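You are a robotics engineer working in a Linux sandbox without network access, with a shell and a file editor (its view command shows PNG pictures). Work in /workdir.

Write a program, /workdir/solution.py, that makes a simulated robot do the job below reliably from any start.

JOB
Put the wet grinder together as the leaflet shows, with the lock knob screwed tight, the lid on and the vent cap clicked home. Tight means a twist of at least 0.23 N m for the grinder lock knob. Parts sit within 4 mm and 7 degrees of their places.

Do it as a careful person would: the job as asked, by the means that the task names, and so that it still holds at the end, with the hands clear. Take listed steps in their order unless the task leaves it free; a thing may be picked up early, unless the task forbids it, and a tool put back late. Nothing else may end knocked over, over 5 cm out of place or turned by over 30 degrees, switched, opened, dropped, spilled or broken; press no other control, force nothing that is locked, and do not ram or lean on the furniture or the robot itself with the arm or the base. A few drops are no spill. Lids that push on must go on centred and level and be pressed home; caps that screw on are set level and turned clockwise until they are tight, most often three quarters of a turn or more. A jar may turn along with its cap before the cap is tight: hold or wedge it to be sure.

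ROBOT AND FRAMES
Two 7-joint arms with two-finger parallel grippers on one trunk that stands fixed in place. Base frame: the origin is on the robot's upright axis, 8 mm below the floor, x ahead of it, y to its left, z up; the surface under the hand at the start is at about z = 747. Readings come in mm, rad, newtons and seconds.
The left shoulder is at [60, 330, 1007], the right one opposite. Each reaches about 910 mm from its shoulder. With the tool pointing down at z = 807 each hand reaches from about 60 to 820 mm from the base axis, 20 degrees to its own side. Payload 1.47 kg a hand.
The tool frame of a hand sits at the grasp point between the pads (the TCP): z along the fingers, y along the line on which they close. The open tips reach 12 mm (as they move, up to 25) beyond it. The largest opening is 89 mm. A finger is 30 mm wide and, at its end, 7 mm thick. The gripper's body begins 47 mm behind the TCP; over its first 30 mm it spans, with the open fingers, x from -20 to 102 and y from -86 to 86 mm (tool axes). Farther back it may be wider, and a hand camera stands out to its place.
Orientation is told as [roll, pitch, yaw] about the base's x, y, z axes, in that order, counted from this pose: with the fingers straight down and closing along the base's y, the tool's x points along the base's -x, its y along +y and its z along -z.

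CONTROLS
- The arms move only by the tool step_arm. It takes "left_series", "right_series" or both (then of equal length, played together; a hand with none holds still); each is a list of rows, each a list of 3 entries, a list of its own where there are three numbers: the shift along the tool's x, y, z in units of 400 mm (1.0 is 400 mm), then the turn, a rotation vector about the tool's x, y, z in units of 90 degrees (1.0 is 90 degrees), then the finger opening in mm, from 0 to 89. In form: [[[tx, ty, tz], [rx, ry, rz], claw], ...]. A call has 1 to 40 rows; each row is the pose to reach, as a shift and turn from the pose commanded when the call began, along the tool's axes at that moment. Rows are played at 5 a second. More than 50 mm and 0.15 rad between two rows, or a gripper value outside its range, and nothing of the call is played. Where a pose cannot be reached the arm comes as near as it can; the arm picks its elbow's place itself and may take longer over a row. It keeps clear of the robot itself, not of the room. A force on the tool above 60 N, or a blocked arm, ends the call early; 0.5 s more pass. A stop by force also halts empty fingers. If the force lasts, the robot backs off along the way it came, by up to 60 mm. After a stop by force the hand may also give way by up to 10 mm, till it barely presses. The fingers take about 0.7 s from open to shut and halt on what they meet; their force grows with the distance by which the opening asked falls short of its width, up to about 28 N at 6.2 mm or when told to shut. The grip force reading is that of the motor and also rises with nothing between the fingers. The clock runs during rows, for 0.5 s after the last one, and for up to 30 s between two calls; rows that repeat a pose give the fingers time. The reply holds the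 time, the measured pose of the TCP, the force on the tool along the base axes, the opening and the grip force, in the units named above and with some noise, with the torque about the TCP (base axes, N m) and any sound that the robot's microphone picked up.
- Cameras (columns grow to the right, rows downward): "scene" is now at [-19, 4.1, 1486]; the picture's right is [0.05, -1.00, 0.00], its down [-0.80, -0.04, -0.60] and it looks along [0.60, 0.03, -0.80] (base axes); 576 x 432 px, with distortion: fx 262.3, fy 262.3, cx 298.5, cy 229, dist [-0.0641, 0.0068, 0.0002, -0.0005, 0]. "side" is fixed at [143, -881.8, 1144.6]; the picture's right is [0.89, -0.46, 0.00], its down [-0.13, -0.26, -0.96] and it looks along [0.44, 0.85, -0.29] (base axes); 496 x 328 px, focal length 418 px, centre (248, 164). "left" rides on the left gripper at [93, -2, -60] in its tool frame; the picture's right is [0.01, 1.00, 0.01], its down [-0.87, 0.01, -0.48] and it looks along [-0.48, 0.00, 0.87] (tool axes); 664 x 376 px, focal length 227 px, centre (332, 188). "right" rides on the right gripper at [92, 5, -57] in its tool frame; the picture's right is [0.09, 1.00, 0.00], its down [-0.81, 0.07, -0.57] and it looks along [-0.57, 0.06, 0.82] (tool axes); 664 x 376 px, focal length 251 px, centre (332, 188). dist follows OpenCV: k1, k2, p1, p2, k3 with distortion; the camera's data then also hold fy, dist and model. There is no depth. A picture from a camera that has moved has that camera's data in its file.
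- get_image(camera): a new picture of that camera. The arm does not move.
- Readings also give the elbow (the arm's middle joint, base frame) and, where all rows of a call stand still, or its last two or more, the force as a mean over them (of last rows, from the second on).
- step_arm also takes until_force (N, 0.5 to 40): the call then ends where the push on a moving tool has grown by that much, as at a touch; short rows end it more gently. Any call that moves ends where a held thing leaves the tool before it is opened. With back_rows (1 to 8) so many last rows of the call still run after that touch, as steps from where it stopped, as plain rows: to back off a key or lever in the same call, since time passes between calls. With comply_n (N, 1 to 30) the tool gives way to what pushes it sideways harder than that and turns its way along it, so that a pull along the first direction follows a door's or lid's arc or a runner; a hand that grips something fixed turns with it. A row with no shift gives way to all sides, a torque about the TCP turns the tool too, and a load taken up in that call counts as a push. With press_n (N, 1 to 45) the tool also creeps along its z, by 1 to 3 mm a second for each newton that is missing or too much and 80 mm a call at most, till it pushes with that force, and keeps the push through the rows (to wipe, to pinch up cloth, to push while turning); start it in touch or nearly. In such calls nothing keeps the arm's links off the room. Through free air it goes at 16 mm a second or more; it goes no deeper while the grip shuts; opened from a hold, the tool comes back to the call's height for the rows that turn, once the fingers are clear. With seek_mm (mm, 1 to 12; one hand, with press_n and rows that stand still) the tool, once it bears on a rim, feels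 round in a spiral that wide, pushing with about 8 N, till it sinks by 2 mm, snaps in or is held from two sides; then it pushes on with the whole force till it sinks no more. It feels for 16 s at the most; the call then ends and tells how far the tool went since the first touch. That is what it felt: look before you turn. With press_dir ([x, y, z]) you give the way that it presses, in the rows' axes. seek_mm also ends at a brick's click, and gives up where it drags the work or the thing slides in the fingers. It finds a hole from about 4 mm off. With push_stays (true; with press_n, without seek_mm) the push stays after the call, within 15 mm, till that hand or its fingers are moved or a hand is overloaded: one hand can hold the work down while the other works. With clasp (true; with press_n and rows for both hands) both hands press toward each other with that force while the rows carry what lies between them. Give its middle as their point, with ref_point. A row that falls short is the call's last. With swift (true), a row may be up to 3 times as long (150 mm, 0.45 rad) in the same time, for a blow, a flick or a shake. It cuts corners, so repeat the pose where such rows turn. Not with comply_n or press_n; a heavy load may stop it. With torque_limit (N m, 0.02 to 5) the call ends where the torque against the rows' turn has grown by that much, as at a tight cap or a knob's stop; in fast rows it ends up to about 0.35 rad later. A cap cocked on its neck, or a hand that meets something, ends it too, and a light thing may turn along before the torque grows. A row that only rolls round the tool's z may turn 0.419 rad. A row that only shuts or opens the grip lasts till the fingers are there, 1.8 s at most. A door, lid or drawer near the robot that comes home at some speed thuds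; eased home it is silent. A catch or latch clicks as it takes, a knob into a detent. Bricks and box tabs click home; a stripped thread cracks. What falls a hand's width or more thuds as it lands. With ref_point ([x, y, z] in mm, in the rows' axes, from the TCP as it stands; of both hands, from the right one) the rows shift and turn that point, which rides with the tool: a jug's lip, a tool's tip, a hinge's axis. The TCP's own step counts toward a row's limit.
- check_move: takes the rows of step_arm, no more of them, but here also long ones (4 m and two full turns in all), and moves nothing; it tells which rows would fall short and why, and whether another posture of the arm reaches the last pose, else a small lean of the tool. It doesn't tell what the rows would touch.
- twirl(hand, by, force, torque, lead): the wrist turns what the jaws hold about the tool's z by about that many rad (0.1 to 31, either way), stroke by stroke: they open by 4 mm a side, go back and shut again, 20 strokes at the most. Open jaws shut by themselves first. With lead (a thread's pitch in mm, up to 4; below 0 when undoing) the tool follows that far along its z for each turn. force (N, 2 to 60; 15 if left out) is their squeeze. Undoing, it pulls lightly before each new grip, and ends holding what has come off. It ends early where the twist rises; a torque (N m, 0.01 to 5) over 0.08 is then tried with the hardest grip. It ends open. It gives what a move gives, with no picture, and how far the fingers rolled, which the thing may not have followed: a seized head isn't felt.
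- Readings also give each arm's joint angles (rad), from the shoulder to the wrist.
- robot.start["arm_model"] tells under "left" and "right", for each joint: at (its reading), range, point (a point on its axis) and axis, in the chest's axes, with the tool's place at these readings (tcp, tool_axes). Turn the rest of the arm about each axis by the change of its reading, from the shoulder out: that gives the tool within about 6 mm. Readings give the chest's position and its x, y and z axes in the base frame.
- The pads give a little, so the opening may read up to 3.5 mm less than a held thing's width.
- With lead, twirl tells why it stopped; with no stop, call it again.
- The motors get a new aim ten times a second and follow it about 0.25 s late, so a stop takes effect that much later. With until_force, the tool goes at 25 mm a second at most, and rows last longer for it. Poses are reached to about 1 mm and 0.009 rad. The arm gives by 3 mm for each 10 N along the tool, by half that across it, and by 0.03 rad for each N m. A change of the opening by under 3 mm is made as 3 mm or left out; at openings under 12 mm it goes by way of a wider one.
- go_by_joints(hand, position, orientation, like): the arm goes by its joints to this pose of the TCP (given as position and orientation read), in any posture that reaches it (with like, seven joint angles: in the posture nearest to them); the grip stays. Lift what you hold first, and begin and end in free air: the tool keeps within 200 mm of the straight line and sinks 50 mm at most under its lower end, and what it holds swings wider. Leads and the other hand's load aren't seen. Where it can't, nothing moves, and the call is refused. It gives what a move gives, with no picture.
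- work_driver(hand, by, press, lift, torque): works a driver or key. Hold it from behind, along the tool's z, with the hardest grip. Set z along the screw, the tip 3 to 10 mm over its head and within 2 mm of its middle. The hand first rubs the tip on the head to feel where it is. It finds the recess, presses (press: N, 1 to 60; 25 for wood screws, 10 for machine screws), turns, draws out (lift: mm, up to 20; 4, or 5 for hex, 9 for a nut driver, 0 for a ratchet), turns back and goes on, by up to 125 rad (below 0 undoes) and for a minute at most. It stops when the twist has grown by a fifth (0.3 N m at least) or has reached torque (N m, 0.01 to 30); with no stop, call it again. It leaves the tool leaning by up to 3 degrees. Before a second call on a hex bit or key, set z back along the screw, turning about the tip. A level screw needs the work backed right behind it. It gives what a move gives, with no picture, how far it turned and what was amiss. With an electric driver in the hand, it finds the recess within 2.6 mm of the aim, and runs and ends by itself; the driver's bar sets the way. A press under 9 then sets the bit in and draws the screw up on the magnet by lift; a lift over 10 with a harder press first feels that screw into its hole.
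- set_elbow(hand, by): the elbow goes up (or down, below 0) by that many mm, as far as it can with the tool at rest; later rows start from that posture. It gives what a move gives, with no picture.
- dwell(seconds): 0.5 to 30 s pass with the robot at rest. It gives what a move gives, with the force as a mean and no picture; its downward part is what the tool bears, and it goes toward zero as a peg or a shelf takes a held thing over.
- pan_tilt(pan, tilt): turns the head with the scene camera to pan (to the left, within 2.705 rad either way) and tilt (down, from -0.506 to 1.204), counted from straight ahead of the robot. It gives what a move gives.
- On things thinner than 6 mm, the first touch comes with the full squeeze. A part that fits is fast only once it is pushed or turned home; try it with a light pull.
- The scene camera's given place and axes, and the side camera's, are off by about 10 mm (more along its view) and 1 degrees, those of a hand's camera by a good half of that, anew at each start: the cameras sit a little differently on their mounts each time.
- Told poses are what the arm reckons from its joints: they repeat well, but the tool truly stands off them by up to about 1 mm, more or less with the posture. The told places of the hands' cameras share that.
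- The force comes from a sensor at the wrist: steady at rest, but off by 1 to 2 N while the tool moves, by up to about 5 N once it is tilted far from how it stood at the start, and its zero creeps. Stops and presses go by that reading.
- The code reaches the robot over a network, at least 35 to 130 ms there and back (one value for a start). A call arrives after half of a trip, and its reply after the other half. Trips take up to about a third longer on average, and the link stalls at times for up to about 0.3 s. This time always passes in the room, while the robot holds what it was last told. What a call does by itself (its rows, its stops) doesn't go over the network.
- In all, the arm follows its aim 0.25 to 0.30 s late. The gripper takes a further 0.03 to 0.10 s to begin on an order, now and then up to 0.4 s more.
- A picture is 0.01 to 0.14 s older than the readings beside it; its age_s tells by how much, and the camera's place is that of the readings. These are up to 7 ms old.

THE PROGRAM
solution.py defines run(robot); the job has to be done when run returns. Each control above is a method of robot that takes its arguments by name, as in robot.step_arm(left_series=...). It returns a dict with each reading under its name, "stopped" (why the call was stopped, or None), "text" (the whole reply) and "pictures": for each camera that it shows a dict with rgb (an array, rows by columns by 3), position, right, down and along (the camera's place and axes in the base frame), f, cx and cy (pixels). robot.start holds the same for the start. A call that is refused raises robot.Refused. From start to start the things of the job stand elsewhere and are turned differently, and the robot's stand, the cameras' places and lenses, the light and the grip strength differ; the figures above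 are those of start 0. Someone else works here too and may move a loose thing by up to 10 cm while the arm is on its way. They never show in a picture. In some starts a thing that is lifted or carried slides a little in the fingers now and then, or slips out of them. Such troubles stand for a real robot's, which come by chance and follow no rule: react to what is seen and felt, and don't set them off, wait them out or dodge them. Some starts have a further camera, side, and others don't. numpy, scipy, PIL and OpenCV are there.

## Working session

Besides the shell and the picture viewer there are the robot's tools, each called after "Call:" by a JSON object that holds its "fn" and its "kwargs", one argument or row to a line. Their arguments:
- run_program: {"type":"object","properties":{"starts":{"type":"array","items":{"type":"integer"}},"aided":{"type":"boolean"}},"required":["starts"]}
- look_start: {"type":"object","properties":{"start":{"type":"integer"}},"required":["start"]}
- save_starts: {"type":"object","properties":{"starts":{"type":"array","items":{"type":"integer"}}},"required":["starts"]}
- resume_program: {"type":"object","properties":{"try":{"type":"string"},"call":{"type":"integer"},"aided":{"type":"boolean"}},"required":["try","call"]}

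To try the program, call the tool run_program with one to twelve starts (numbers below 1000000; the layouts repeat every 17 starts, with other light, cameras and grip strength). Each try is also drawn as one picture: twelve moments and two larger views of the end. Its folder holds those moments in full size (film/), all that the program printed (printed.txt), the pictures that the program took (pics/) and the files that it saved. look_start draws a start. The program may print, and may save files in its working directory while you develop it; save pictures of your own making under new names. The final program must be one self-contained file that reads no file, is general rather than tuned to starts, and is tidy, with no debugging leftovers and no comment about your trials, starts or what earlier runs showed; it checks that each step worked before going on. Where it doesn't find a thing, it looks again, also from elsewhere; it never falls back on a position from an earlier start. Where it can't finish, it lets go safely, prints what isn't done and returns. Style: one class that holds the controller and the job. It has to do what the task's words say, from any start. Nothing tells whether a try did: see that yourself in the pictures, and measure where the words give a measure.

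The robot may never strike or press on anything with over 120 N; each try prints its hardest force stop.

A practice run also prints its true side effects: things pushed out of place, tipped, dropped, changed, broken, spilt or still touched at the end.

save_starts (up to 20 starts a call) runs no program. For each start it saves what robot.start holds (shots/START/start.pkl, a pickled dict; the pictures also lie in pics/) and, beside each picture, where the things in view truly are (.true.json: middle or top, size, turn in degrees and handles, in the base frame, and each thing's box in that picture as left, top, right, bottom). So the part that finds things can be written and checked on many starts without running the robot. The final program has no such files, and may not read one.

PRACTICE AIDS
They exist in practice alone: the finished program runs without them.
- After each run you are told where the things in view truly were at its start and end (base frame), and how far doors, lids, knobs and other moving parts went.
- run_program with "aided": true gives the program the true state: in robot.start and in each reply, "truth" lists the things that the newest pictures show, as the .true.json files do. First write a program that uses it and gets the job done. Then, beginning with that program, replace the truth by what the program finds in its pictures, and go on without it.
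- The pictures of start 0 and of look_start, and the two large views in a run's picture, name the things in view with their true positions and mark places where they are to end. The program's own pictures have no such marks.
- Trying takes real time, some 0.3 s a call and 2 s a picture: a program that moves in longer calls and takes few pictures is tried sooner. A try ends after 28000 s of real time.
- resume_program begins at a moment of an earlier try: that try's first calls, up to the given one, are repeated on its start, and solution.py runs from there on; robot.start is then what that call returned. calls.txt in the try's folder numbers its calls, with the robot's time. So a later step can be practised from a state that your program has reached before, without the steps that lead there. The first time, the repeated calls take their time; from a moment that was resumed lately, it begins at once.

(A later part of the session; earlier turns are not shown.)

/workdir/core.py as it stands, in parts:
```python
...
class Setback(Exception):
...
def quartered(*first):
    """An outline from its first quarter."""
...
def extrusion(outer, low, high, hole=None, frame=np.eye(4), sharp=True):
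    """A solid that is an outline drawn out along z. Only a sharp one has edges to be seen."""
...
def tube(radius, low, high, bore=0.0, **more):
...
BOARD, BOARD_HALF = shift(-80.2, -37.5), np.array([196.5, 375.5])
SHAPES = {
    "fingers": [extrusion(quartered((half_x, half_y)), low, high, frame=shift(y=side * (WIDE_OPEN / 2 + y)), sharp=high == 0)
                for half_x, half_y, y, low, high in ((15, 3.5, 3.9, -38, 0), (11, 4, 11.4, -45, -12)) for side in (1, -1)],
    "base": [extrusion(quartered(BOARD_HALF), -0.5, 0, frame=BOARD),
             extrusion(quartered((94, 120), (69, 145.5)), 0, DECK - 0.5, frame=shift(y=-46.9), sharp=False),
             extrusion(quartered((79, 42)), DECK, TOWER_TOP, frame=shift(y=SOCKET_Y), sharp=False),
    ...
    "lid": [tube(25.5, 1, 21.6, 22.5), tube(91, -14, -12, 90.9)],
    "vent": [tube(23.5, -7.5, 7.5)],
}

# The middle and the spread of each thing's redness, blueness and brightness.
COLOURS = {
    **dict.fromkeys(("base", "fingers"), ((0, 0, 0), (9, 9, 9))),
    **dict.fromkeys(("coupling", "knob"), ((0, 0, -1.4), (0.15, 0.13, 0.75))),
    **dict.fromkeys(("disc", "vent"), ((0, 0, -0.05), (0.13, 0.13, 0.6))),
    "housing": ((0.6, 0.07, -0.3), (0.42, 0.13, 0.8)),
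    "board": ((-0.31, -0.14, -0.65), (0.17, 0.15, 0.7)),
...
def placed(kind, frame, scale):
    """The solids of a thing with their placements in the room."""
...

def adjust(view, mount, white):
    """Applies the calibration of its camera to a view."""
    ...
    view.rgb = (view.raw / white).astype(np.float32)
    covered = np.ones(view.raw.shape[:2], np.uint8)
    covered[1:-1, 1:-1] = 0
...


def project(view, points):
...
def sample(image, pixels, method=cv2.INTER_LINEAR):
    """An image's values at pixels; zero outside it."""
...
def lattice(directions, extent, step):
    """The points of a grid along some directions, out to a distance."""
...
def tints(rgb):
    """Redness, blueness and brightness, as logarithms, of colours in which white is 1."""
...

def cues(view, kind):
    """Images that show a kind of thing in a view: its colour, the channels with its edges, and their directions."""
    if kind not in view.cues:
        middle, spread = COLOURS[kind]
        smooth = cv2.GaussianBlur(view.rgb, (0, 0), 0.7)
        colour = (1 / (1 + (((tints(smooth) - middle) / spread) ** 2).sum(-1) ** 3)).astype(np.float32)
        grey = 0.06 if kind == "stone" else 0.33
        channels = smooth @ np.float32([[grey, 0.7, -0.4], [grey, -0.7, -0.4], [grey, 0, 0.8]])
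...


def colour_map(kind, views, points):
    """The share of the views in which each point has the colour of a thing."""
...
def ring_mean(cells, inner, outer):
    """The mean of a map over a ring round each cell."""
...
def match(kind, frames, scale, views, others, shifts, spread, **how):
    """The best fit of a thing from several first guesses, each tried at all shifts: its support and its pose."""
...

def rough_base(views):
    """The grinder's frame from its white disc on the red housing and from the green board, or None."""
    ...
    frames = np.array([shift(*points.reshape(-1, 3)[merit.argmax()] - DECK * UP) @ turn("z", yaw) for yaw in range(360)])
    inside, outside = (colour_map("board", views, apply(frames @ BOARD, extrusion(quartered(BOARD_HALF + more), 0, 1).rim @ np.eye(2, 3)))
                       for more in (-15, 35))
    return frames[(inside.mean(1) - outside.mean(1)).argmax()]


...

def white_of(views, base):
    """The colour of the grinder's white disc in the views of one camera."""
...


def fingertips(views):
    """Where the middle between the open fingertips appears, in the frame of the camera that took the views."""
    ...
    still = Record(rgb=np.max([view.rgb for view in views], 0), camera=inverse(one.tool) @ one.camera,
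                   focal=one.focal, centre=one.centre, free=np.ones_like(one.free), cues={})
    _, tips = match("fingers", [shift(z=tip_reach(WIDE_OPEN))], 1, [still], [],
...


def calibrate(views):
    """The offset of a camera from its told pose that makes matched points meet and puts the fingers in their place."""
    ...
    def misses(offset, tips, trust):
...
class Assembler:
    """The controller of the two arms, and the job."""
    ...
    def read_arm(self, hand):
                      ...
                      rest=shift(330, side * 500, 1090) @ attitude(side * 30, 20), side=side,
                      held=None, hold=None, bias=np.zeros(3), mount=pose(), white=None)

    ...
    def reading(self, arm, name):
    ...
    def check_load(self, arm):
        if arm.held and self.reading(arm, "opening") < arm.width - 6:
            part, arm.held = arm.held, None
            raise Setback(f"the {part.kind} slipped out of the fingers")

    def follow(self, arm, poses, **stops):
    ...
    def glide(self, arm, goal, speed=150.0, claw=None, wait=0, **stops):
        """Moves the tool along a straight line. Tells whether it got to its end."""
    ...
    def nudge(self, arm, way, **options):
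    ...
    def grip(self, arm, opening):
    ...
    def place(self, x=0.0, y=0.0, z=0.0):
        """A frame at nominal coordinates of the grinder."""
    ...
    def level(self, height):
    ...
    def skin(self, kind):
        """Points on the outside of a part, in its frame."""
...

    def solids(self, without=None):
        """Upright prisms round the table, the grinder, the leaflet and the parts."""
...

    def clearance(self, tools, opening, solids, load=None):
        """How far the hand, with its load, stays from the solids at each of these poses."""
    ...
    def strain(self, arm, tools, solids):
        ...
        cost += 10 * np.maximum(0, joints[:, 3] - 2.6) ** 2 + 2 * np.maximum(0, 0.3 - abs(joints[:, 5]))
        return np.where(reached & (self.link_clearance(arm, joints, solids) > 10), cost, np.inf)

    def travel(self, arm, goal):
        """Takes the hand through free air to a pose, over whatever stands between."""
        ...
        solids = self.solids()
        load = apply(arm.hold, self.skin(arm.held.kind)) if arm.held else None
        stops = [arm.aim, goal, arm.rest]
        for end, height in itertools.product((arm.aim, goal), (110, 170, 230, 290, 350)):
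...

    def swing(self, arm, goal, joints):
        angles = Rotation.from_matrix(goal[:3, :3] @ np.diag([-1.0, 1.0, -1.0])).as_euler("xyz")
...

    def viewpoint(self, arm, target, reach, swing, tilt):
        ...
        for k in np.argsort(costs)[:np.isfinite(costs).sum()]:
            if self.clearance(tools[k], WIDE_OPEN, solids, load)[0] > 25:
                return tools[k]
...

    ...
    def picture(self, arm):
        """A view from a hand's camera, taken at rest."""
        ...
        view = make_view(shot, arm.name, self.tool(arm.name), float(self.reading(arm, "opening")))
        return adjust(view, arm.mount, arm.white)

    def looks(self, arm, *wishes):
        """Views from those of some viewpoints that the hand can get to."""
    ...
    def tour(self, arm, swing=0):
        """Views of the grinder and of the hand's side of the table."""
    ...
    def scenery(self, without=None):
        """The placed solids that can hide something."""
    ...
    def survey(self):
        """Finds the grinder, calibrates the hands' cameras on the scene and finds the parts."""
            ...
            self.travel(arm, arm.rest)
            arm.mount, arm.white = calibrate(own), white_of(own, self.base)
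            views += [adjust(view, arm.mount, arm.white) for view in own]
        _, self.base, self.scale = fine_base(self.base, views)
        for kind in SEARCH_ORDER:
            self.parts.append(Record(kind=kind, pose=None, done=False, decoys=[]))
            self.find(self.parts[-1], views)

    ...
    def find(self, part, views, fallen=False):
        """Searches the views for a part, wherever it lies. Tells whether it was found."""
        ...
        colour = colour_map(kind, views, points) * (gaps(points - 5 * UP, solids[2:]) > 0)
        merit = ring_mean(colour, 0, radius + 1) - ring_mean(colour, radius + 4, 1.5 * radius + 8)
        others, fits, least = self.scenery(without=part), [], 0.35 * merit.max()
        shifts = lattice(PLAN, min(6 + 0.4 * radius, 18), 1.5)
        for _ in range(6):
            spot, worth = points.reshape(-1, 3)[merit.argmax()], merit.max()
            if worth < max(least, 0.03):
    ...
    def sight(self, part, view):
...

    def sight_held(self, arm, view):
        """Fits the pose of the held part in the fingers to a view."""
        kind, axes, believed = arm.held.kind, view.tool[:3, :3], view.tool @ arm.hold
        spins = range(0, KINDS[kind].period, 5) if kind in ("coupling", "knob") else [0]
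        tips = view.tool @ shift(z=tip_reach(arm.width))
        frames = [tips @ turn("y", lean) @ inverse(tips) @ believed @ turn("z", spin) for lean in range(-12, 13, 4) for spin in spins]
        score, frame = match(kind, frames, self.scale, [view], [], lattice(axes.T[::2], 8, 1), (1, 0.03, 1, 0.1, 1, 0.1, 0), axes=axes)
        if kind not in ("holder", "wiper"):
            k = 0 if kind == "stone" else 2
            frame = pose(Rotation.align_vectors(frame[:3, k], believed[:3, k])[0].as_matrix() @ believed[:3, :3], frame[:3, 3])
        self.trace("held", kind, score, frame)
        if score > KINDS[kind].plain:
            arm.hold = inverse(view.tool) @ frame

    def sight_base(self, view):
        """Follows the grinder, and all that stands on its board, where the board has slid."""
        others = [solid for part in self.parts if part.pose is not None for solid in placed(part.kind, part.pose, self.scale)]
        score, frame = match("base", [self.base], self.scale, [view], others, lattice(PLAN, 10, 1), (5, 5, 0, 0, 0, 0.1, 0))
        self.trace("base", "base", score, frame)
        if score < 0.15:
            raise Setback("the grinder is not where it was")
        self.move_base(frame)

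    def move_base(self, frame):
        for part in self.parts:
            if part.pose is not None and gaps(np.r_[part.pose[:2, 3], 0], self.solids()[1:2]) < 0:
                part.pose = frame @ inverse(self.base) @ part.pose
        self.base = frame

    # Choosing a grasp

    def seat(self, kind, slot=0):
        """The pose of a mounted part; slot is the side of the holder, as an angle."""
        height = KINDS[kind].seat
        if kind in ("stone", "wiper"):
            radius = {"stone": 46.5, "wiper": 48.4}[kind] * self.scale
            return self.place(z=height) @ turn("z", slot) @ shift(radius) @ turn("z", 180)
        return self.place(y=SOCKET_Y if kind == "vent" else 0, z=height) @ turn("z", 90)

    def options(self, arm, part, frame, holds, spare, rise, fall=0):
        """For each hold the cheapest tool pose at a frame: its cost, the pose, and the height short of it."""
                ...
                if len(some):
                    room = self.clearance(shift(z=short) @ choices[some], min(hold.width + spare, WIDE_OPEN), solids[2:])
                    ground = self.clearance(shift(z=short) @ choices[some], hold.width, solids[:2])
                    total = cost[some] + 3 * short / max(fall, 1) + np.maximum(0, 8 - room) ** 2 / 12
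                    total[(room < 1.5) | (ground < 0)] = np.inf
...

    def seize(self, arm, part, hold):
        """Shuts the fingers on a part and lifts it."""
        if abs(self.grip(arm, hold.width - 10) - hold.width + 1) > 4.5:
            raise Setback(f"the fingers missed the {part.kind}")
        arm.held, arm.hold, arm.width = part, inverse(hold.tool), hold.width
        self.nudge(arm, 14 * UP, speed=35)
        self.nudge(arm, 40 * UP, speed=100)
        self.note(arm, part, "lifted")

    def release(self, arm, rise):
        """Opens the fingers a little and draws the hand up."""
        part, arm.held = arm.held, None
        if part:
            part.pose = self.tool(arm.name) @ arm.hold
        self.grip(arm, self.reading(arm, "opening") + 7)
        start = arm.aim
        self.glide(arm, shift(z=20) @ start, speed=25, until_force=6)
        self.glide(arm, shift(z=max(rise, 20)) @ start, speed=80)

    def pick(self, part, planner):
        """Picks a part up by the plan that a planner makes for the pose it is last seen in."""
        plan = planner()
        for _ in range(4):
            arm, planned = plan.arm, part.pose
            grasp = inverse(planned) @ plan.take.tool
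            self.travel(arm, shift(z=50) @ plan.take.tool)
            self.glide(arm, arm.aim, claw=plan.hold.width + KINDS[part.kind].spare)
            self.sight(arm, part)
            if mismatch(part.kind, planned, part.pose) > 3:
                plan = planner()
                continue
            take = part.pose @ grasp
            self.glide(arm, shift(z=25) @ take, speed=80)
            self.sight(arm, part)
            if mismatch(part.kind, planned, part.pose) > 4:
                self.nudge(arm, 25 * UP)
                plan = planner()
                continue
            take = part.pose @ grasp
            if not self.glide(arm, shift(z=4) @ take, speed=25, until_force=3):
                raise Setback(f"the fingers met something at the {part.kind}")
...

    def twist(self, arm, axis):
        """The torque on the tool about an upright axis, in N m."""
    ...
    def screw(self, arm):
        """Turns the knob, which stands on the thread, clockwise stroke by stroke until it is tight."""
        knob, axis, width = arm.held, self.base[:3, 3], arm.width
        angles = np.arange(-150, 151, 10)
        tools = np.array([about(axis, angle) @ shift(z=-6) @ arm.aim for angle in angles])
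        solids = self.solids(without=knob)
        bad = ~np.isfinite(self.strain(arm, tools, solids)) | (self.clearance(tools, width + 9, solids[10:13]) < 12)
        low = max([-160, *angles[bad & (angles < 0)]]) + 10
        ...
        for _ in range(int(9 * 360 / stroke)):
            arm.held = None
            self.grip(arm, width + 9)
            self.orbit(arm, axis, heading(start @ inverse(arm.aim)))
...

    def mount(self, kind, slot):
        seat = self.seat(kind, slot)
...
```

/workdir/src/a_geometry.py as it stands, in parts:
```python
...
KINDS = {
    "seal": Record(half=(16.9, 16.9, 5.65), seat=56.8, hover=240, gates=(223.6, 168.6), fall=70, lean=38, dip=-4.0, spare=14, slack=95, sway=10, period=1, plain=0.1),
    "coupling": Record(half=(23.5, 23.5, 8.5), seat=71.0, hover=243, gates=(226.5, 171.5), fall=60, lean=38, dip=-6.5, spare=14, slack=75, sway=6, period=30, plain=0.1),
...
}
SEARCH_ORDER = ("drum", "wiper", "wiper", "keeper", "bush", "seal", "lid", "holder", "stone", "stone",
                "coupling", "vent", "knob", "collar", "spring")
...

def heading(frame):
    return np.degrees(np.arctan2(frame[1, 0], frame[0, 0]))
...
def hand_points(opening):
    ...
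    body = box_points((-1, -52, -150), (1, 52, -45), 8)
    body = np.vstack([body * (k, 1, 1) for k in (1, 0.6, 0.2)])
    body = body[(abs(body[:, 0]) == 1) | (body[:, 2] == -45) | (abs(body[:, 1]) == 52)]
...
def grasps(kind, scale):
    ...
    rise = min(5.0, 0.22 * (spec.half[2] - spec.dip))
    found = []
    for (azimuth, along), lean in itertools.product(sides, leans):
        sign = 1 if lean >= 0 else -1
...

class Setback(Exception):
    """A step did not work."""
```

View /workdir/v/a.png

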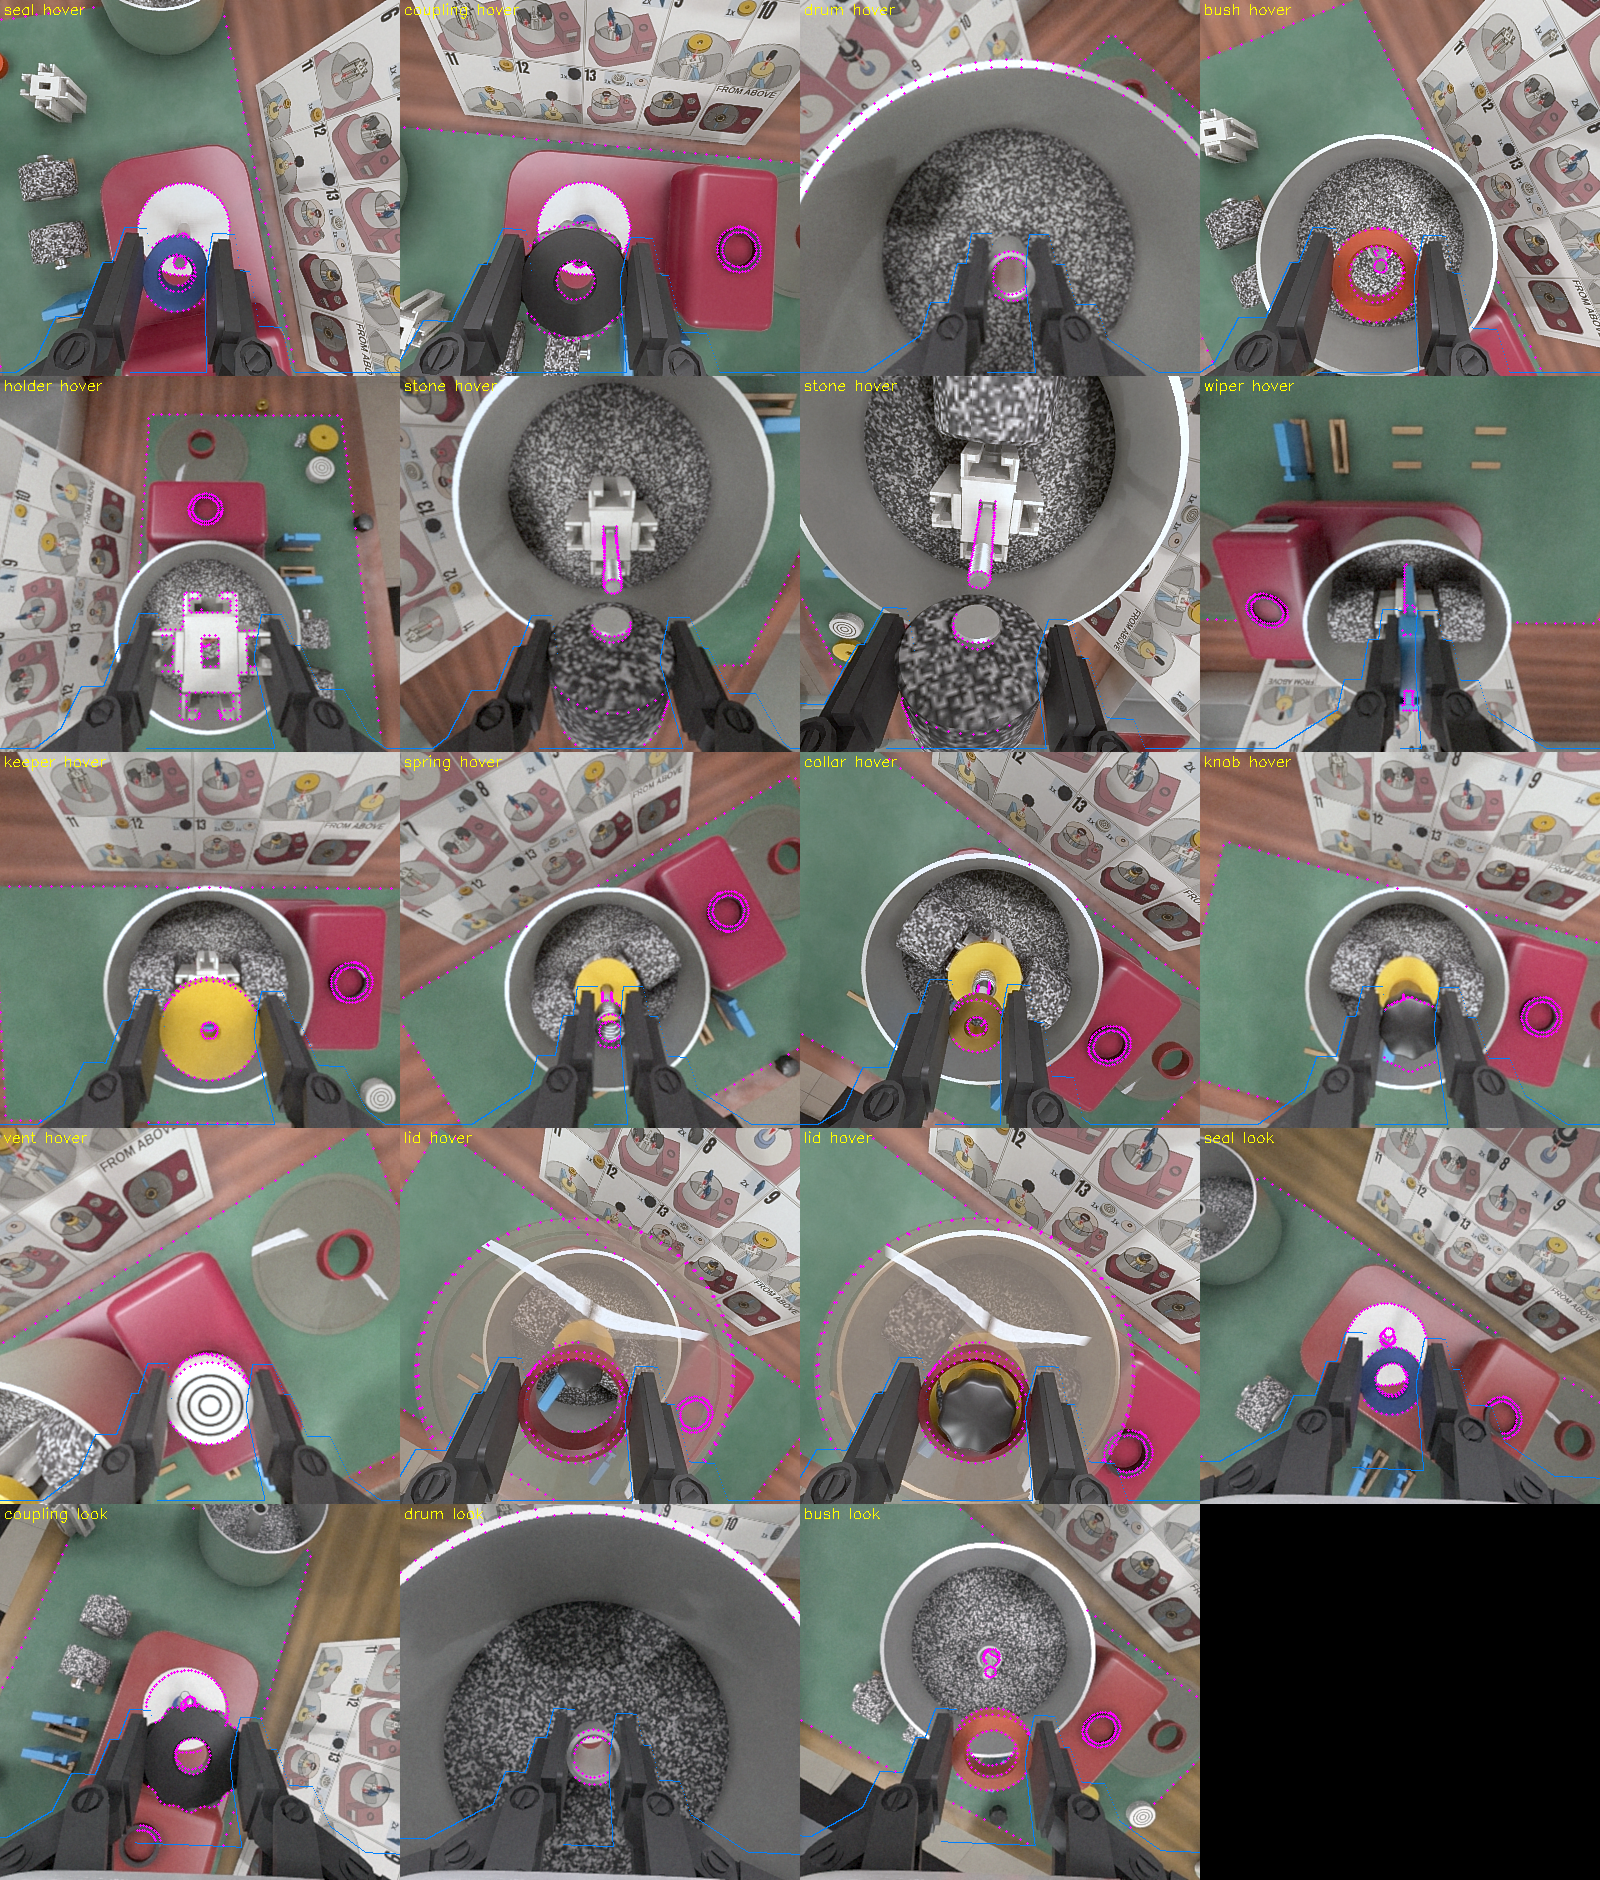

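View /workdir/v/b.png

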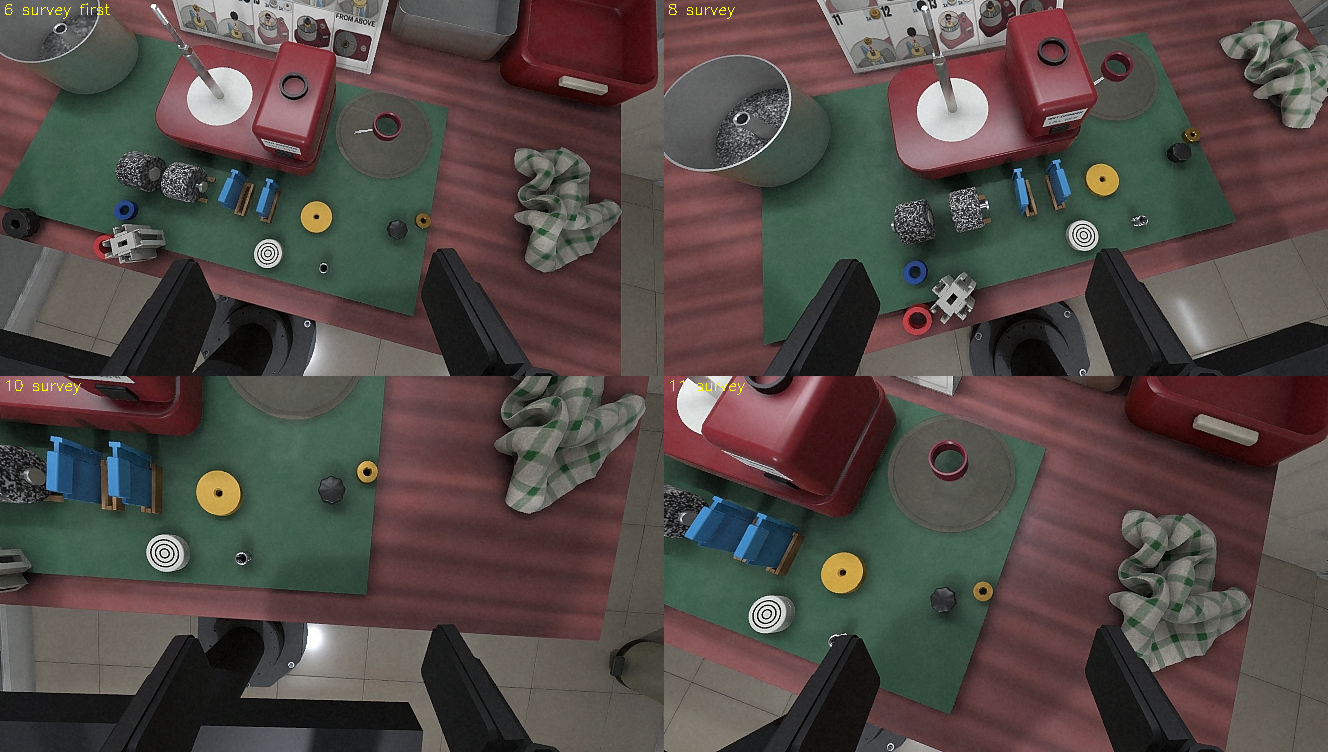

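```bash
cd /workdir && python - <<'E'
p='src/b_vision.py';s=open(p).read()
s=s.replace('''    "vent": [tube(23.5, -7.5, 7.5)],
}
''','''    "vent": [tube(23.5, -7.5, 7.5)],
}
SHAPES["grinder"] = [*SHAPES["base"], tube(88.4, RIM_TOP - 0.2, RIM_TOP + 0.2, 85.5)]
''')
s=s.replace('("base", "fingers")','("base", "grinder", "fingers")')
a=s.index('def adjust(');b=s.index('    covered = np.ones')
s=s[:a]+'''def adjust(view, lens):
    """Applies what is known of its camera to a view: its offset, and how white and the table look in it."""
    palest = view.raw.min(2)
    white = lens.white if lens else view.raw[palest >= np.percentile(palest, 99)].mean(0)
    view.camera, view.table = (view.told @ lens.offset, tints(lens.table / white)) if lens else (view.told, None)
    view.rgb, view.cues = (view.raw / white).astype(np.float32), {}
'''+s[b:]
s=s.replace('''def cues(view, kind):''','''def likeness(shades, middle, spread):
    return (1 / (1 + (((shades - middle) / spread) ** 2).sum(-1) ** 3)).astype(np.float32)


def cues(view, kind):''')
s=s.replace('''        middle, spread = COLOURS[kind]
''','').replace('''        colour = (1 / (1 + (((tints(smooth) - middle) / spread) ** 2).sum(-1) ** 3)).astype(np.float32)
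''','''        shades = tints(smooth)
        colour = likeness(shades, *COLOURS[kind])
        if view.table is not None:
            colour *= 1 - likeness(shades, view.table, (0.14, 0.1, 0.7))
''')
a=s.index('def white_of(');b=s.index('def fingertips(')
s=s[:a]+'''def colour_at(views, points):
    """The usual colour of some points in the views of one camera."""
    pixels = [project(view, points) for view in views]
    return np.median(np.vstack([sample(view.raw, at)[sample(view.free, at) > 0.9] for view, at in zip(views, pixels)]), 0)


'''+s[b:]
s=s.replace("free=np.ones_like(one.free), cues={})","free=np.ones_like(one.free), table=None, cues={})")
s=s.replace('''    inside, outside = (colour_map("board", views, apply(frames @ BOARD, extrusion(quartered(BOARD_HALF + more), 0, 1).rim @ np.eye(2, 3)))
                       for more in (-15, 35))
''','''    inside, outside = (colour_map("board", views, apply(frames, round_board(margin))) for margin in (-15, 35))
''').replace('''def rough_base(views):''','''def round_board(margin):
    """Points round the board's edge, in the grinder's frame."""
    return apply(BOARD, extrusion(quartered(BOARD_HALF + margin), 0, 1).rim @ PLAN)


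def rough_base(views):''')
open(p,'w').write(s)

p='src/c_arm.py';s=open(p).read()
s=s.replace("mount=pose(), white=None)","lens=None)")
s=s.replace('''        return np.where(reached & (self.link''','''        cost += (np.maximum(0, -arm.side * np.reshape(tools, (-1, 4, 4))[:, 1, 3] - 60) / 100) ** 2
        return np.where(reached & (self.link''')
s=s.replace('''        load = apply(arm.hold, self.skin(arm.held.kind)) if arm.held else None
        stops =''','''        load = self.load(arm)
        stops =''').replace('''        load = apply(arm.hold, self.skin(arm.held.kind)) if arm.held else None
        for k in''','''        for k in''').replace("WIDE_OPEN, solids, load)[0] > 25","WIDE_OPEN, solids, self.load(arm))[0] > 25")
s=s.replace('''    def solids(self, without=None):''','''    def load(self, arm):
        """Points on what a hand holds, in the tool's frame."""
        return apply(arm.hold, self.skin(arm.held.kind)) if arm.held else None

    def solids(self, without=None):''')
s=s.replace('''    def swing(self, arm, goal, joints):''','''    def rise(self, arm):
        """Draws the hand straight up until it is in free air."""
        heights = np.arange(0, 260, 10)
        room = self.clearance([shift(z=height) @ arm.aim for height in heights], arm.claw, self.solids(), self.load(arm))
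        if room[0] < 15:
            self.nudge(arm, heights[np.argmax(room >= 15)] * UP, speed=60)

    def swing(self, arm, goal, joints):''')
open(p,'w').write(s)

p='src/d_sight.py';s=open(p).read()
s=s.replace("adjust(view, arm.mount, arm.white)","adjust(view, arm.lens)")
s=s.replace('''            arm.mount, arm.white = calibrate(own), white_of(own, self.base)
''','''            arm.lens = Record(offset=calibrate(own), white=colour_at(own, apply(self.base, circle(35, DECK, 24))),
                              table=colour_at(own, apply(self.base, round_board(45))))
''').replace("done=False, decoys=[]))","done=False, fast=kind not in FASTENED, decoys=[], misses=[]))")
s=s.replace("for _ in range(6):\n            spot, worth","for _ in range(7):\n            spot, worth")
s=s.replace("ring_mean(colour, 0, radius + 1) - ring_mean(","ring_mean(colour, 0, radius + 1) - 1.3 * ring_mean(")
a=s.index('    def sight_held(')
s=s[:a]+'''    def sight_held(self, arm, view):
        """Fits the pose of the held part in the fingers to a view."""
        kind, believed = arm.held.kind, view.tool @ arm.hold
        axes = turn("z", heading(view.tool @ turn("z", 90)) - 90)[:3, :3]
        frames = [believed @ turn("z", spin) for spin in range(0, KINDS[kind].period if kind in ("coupling", "knob") else 1, 5)]
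        score, frame = match(kind, frames, self.scale, [view], [], lattice(axes.T[:1], 8, 0.5),
                             (0.5, 0.02, 0.05, 0.03, 0.06, 0.1, 0), axes=axes)
        if kind not in ("holder", "wiper"):
            k = 0 if kind == "stone" else 2
            frame = pose(Rotation.align_vectors(frame[:3, k], believed[:3, k])[0].as_matrix() @ believed[:3, :3], frame[:3, 3])
        self.trace("held", kind, score, frame, believed)
        if score > KINDS[kind].plain:
            arm.hold = inverse(view.tool) @ frame
        arm.held.pose = view.tool @ arm.hold

    def sight_base(self, views, leeway):
        """Follows the grinder, and all that stands on its board, where the board has slid."""
        kind = "grinder" if self.part("drum").done else "base"
        others = [solid for part in self.parts if part.pose is not None for solid in placed(part.kind, part.pose, self.scale)]
        score, frame = match(kind, [self.base], self.scale, views, others, lattice(PLAN, leeway, 1),
                             leeway * np.array([0.1, 0.1, 0, 0, 0, 0.005, 0]))
        self.trace("base", "base", score, frame, self.base)
        if score < 0.2:
            return False
        for part in self.parts:
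            if part.pose is not None and gaps(np.r_[part.pose[:2, 3], 0], self.solids()[1:2]) < 0:
                part.pose = frame @ inverse(self.base) @ part.pose
        self.base = frame
        return True

    def sight_seated(self, part, seat, views):
        """Looks for a part on its seat or on the way down to it. Tells whether it is there."""
        spec = KINDS[part.kind]
        frames = [seat @ turn("z", spin) for spin in range(-20, 21, 5) if abs(spin) < spec.period and part.kind not in ("stone", "wiper")]
        heights = np.arange(-3, spec.gates[0] - spec.seat + 5, 0.7) * self.scale
        score, frame = match(part.kind, frames or [seat], self.scale, views, self.scenery(without=part),
                             heights[:, None] * UP, (0.1, 0.1, 3, 0.15, 0.15, 3, 0))
        self.trace("seated", part.kind, score, frame, seat)
        if score > spec.plain:
            part.pose = frame
        return score > spec.plain

    def locate(self, part, slot):
        """Finds out where a part is now: at its seat, near where it was last, or anywhere."""
        busy = max(self.arms.values(), key=lambda arm: distance(arm.aim, arm.rest))
        seat, views = self.seat(part.kind, slot), []
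        if part.pose is not None and aside(part.pose, seat) < 20:
            for swing in (0, 60 * busy.side):
                views += self.looks(busy, ((2 * seat + part.pose)[:3, 3] / 3, 190, swing, 30))
                if views and self.sight_base(views, 10) and self.sight_seated(part, self.seat(part.kind, slot), views):
                    return
        if part.pose is not None:
            spot = np.r_[part.pose[:2, 3], self.level(20)]
            arm = self.arms[HANDS[int(spot[1] < 0)]]
            views = self.looks(arm, (spot, 300, -30, 5), (spot, 300, 30, 25), (spot, 340, 0, -10))
            if views and self.sight_base(views, 10) and self.find(part, views, fallen=True):
                return
        views = [view for arm in self.arms.values() for view in self.tour(arm)]
        if not self.sight_base(views, 30) or not self.find(part, views, fallen=True):
            part.pose = None
            raise Setback(f"the {part.kind} is not to be seen")

'''
open(p,'w').write(s)

p='src/a_geometry.py';s=open(p).read()
s=s.replace('''def heading(frame):''','''def aside(a, b):
    """The level distance between two poses."""
    return np.linalg.norm(a[:2, 3] - b[:2, 3])


def heading(frame):''')
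s=s.replace('''SEARCH_ORDER =''','''
# The leaflet's steps: a part, and its side of the holder as an angle.
STEPS = (("seal", 0), ("coupling", 0), ("drum", 0), ("bush", 0), ("holder", 0), ("stone", 90), ("stone", -90), ("wiper", 0),
         ("wiper", 180), ("keeper", 0), ("spring", 0), ("collar", 0), ("knob", 0), ("vent", 0), ("lid", 0))
FASTENED = ("knob", "vent")
SEARCH_ORDER =''').replace("fall=70, lean=38, dip=-4.0","fall=70, lean=52, dip=-4.0")
open(p,'w').write(s)

p='src/e_job.py';s=open(p).read()
s=s.replace('''    def seat(self, kind, slot=0):''','''    def part(self, kind):
        return next(part for part in self.parts if part.kind == kind)

    def seat(self, kind, slot=0):''')
s=s.replace('''            return self.place(z=height) @ turn("z", slot) @ shift(radius) @ turn("z", 180)
''','''            holder = self.part("holder").pose
            return shift(*holder[:2, 3], self.level(height)) @ turn("z", heading(holder) + slot + 90) @ shift(-radius)
''')
s=s.replace('''        found = []
        for hold, choices, cost in zip(holds, tools, costs):''','''        for hand, missed in part.misses:
            costs += (hand == arm.name) * (0.5 + 3 * (np.einsum("...ij,ij", tools[..., :3, :3], missed[:3, :3]) > 2.9))
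        found = []
        for hold, choices, cost in zip(holds, tools, costs):''')
s=s.replace('''                    room = self.clearance(shift(z=short) @ choices[some], min(hold.width + spare, WIDE_OPEN), solids[2:])
                    ground = self.clearance(shift(z=short) @ choices[some], hold.width, solids[:2])
''','''                    raised, opening = shift(z=short) @ choices[some], min(hold.width + spare, WIDE_OPEN)
                    room = self.clearance(raised, opening, solids[2:])
                    ground = np.minimum(*(self.clearance(raised, width, solids[:2]) for width in (hold.width, opening)))
''')
a=s.index('    def seize(');b=s.index('    def twist(')
s=s[:a]+'''    def seize(self, arm, part, hold):
        """Shuts the fingers on a part."""
        if abs(self.grip(arm, hold.width - 10) - hold.width + 1) > 4.5:
            raise Setback(f"the fingers missed the {part.kind}")
        arm.held, arm.hold, arm.width = part, inverse(hold.tool), hold.width
        arm.source = arm.aim @ arm.hold

    def lift(self, arm):
        self.nudge(arm, 14 * UP, speed=35)
        self.nudge(arm, 40 * UP, speed=100)
        self.note(arm, arm.held, "lifted")

    def release(self, arm):
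        """Opens the fingers a little and draws the hand up."""
        part, arm.held = arm.held, None
        if part:
            part.pose = self.tool(arm.name) @ arm.hold
        self.grip(arm, self.reading(arm, "opening") + 7)
        self.nudge(arm, 20 * UP, speed=25, until_force=6)
        self.rise(arm)

    def set_down(self, arm, frame):
        """Stands the held part at a pose on the board or the table."""
        tool = frame @ inverse(arm.hold)
        self.travel(arm, shift(z=45) @ tool)
        if self.glide(arm, shift(z=10) @ tool, speed=25, until_force=3):
            self.glide(arm, shift(z=-8) @ tool, speed=8, until_force=2.5)

    def reach_down(self, arm, part, take):
        """Lowers the open fingers round a part."""
        if not self.glide(arm, shift(z=4) @ take, speed=25, until_force=3):
            raise Setback(f"the fingers met something at the {part.kind}")
        if not self.glide(arm, take, speed=10, until_force=3):
            self.nudge(arm, UP)

    def pick(self, part, planner):
        """Picks a part up by the plan that a planner makes for the pose it is last seen in."""
        for _ in range(4):
            plan, planned = planner(), part.pose
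            arm, grasp = plan.arm, inverse(planned) @ plan.take.tool
            part.misses.append((arm.name, plan.take.tool))
            self.travel(arm, shift(z=50) @ plan.take.tool)
            self.sight(part, self.picture(arm))
            if mismatch(part.kind, planned, part.pose) < 3:
                self.glide(arm, shift(z=25) @ unspun(part.kind, part.pose, planned) @ grasp, speed=80,
                           claw=plan.hold.width + KINDS[part.kind].spare, wait=1)
                self.sight(part, self.picture(arm))
            if mismatch(part.kind, planned, part.pose) < 3:
                self.reach_down(arm, part, unspun(part.kind, part.pose, planned) @ grasp)
                self.seize(arm, part, plan.hold)
                part.misses.pop()
                self.lift(arm)
                return plan
            part.misses.pop()
            self.rise(arm)
        raise Setback(f"the {part.kind} does not stay in one place")

    def fetch(self, part, seat):
        """Gets a part into a hand in a hold that suits its seat, changing the hold on the board if need be."""
        plan = self.pick(part, lambda: self.plan(part, part.pose, seat) or self.stopover(part, seat))
        if plan.target is seat:
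            return plan
        arm = plan.arm
        self.set_down(arm, plan.give.tool @ arm.hold)
        arm.held, part.pose = None, plan.target
        onward = self.plan(part, part.pose, seat, like=plan)
        self.grip(arm, plan.hold.width + 4)
        self.glide(arm, onward.take.tool, speed=30, wait=1)
        self.note(arm, part, "pivoted")
        self.seize(arm, part, onward.hold)
        self.lift(arm)
        return onward

    def carry(self, plan, slot):
        """Takes the held part over its seat, with a look at both. Gives the tool's pose with the part seated."""
        arm, kind = plan.arm, plan.arm.held.kind
        rise = (KINDS[kind].hover - KINDS[kind].seat) * self.scale
        turned = inverse(plan.target) @ plan.give.tool @ inverse(plan.hold.tool)
        back = 35 * unit(np.cross(UP, plan.give.tool[:3, 1]))
        self.travel(arm, shift(*back[:2], rise + 30) @ plan.give.tool)
        view = self.picture(arm)
        self.sight_held(arm, view)
        if kind != "drum":
            self.sight_base([view], 3)
        if kind in ("stone", "wiper"):
            self.sight(self.part("holder"), view)
        final = self.seat(kind, slot) @ turned @ inverse(arm.hold)
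        self.glide(arm, shift(z=rise + 30) @ final)
        self.glide(arm, shift(z=rise) @ final, speed=80, wait=2)
        arm.bias = self.reading(arm, "ft_force")
        self.note(arm, arm.held, "hover")
        return final

    def insert(self, arm, final, short):
        """Lowers the held part to its seat, or so far short of it. Tells whether it got there."""
        kind, spec = arm.held.kind, KINDS[arm.held.kind]
        gates = [final[2, 3] + (gate - spec.seat) * self.scale for gate in (*spec.gates, spec.seat)]
        short = short or -8
        there = self.lower(arm, shift(z=short) @ final, gates, 22 if kind == "seal" else 7, spec.slack - short)
        self.note(arm, arm.held, f"lowered {there} {arm.aim[2, 3] - final[2, 3]:.1f}")
        return there

    def put_on(self, part, slot):
        """Fetches a part and lowers it onto its seat. Gives the arm, which still holds it."""
        plan = self.fetch(part, self.seat(part.kind, slot))
        for _ in range(2):
            if self.insert(plan.arm, self.carry(plan, slot), plan.give.short):
                return plan.arm
            self.rise(plan.arm)
        part.misses.append((plan.arm.name, plan.give.tool))
        raise Setback(f"the {part.kind} sticks above its place")

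    def come_over(self, part, seat, holds, spare, fall=0):
        """Brings the hand that suits best over a seat. Gives the arm, the hold and its pose at the seat."""
        spec = KINDS[part.kind]
        rise = (spec.hover - spec.seat) * self.scale
        choices = [(hold.cost + give.cost + distance(arm.aim, seat) / 500, arm, hold, give) for arm in self.arms.values()
                   for hold, give in zip(holds, self.options(arm, part, seat, holds, spare, rise, fall))]
        cost, arm, hold, give = min(choices, key=first)
        if cost == np.inf:
            raise Setback(f"no hand gets at the {part.kind}")
        self.travel(arm, shift(z=rise) @ give.tool)
        self.grip(arm, hold.width + spare)
        arm.bias = self.reading(arm, "ft_force")
        return arm, hold, give

    def work_down(self, part, seat):
        """Takes a new hold of a part that is on its way to its seat and lowers it. Gives the arm."""
        height = part.pose[2, 3] - seat[2, 3]
        fall = 0 if part.kind == "seal" else np.clip(height - 5, 0, KINDS[part.kind].fall)
        arm, hold, give = self.come_over(part, seat, grasps(part.kind, self.scale), 8, fall)
        self.glide(arm, shift(z=min(height + 25, arm.aim[2, 3] - give.tool[2, 3])) @ give.tool, speed=70)
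        self.reach_down(arm, part, shift(z=height + 1) @ give.tool)
        self.seize(arm, part, hold)
        self.insert(arm, give.tool, give.short)
        return arm

    def push_home(self, part, opening, limit):
        """Presses a part onto its seat with the fingertips."""
        seat, top = self.seat(part.kind), KINDS[part.kind].half[2] * self.scale
        holds = [Record(tool=shift(z=top) @ attitude(0, lean) @ shift(15, 0, -tip_reach(opening)),
                        width=opening, cost=((lean - 20) / 15) ** 2) for lean in range(10, 50, 5)]
        arm, _, give = self.come_over(part, seat, holds, 0)
        self.note(arm, part, "push hover")
        if self.glide(arm, shift(z=8) @ give.tool, speed=25, until_force=3):
            self.glide(arm, shift(z=-8) @ give.tool, speed=8, until_force=3)
        self.press(arm, shift(z=-8) @ give.tool, limit, seat[:3, 3], 0)
        self.note(arm, part, f"pushed {arm.aim[2, 3] - give.tool[2, 3]:.1f} {self.heard}")
        self.rise(arm)

'''+s[b:]
a=s.index('    def mount(')
s=s[:a]+'''    # The job

    def back_off(self):
        """Puts back what a hand holds and draws the hands into free air."""
        for arm in self.arms.values():
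            if arm.held:
                self.rise(arm)
                self.set_down(arm, arm.source)
            if self.reading(arm, "opening") > arm.claw + 2:
                self.release(arm)
            self.rise(arm)

    def advance(self, part, slot):
        """Does the next thing that a part needs. Tells whether it needed nothing."""
        seat = self.seat(part.kind, slot)
        seated = mismatch(part.kind, part.pose, seat) < 3
        if seated and part.fast:
            return True
        if part.kind == "vent" and aside(part.pose, seat) < 3:
            self.push_home(part, 0, 38)
            part.fast = "snap" in self.heard
            return False
        arm = self.work_down(part, seat) if aside(part.pose, seat) < 4 else self.put_on(part, slot)
        if part.kind == "knob":
            self.screw(arm)
            part.fast = True
        self.release(arm)
        return False

    def mount(self, kind, slot):
        """Works on one step of the leaflet until a look shows that it is done."""
        seat = self.seat(kind, slot)
        part = max((part for part in self.parts if part.kind == kind and not part.done),
                   key=lambda part: -np.inf if part.pose is None else part.pose[:3, 0] @ seat[:3, 0] + part.pose[1, 3] / 100)
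        for attempt in range(10):
            try:
                if attempt or part.pose is None:
                    self.back_off()
                    self.locate(part, slot)
                if self.advance(part, slot):
                    part.pose, part.done = self.seat(kind, slot), True
                    return
            except Setback as setback:
                print(f"Trying again: {setback}.")
                self.trace("SETBACK", str(setback))
        raise Setback(f"the {kind} could not be put on")

    def work(self):
        """Does the whole job, and leaves the hands empty and clear whatever comes of it."""
        steps = list(STEPS)
        try:
            self.survey()
            while steps:
                self.mount(*steps[0])
                steps.pop(0)
            print("The grinder is put together.")
        except Setback as setback:
            print(f"Stopped because {setback}. Not done: {', '.join(kind for kind, _ in steps)}.")
        try:
            self.back_off()
            for arm in self.arms.values():
                self.travel(arm, arm.rest)
        except Setback as setback:
            print(f"The hands stay where they are: {setback}.")


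def run(robot):
    Assembler(robot).work()
'''
s=s.replace('''        knob, axis, width = arm.held, self.base[:3, 3], arm.width
''','''        knob, axis, width = arm.held, self.base[:3, 3], arm.width
        knob.pose, arm.held = self.tool(arm.name) @ arm.hold, None
''').replace('''            arm.held = None
            self.grip(arm, width + 9)''','''            self.grip(arm, width + 9)''').replace("solids[10:13]","solids[11:14]")
open(p,'w').write(s)
p='src/c_arm.py';s=open(p).read()
s=s.replace('''            part, arm.held = arm.held, None
''','''            part, arm.held = arm.held, None
            part.pose = self.tool(arm.name) @ arm.hold
''')
open(p,'w').write(s)
p='src/a_geometry.py';s=open(p).read()
s=s.replace('''class Setback(''','''def unspun(kind, frame, earlier):
    """A pose of a round part without its spin against an earlier pose."""
    if kind in ("holder", "wiper"):
        return frame
    axis = 0 if kind == "stone" else 2
    return pose(Rotation.align_vectors(frame[:3, axis], earlier[:3, axis])[0].as_matrix() @ earlier[:3, :3], frame[:3, 3])


class Setback(''')
open(p,'w').write(s)
p='src/d_sight.py';s=open(p).read()
a=s.index('        if kind not in ("holder", "wiper"):');b=s.index('        self.trace("held"')
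s=s[:a]+s[b:]
s=s.replace("arm.hold = inverse(view.tool) @ frame","arm.hold = inverse(view.tool) @ unspun(kind, frame, believed)")
open(p,'w').write(s)
E
grep -n "back = " src/e_job.py; git -C /workdir status >/dev/null 2>&1 || (git init -q . && printf 'runs\nshots\nv\npics\n__pycache__\nstart0\n' > .gitignore); python - <<'E'
import sys;sys.path.insert(0,'/workdir')
from core import *
T=attitude(0,30);print(T[:3,1],np.cross(UP,T[:3,1]),apply(T,LENS))
E
```

```text
218:        back = 35 * unit(np.cross(UP, plan.give.tool[:3, 1]))
[-6.12323400e-17 -1.00000000e+00  1.06057524e-16] [ 1.000000e+00 -6.123234e-17  0.000000e+00] [[5.10403626e+01 7.22541611e-15 9.75954988e+01]]bash: git: command not found
```

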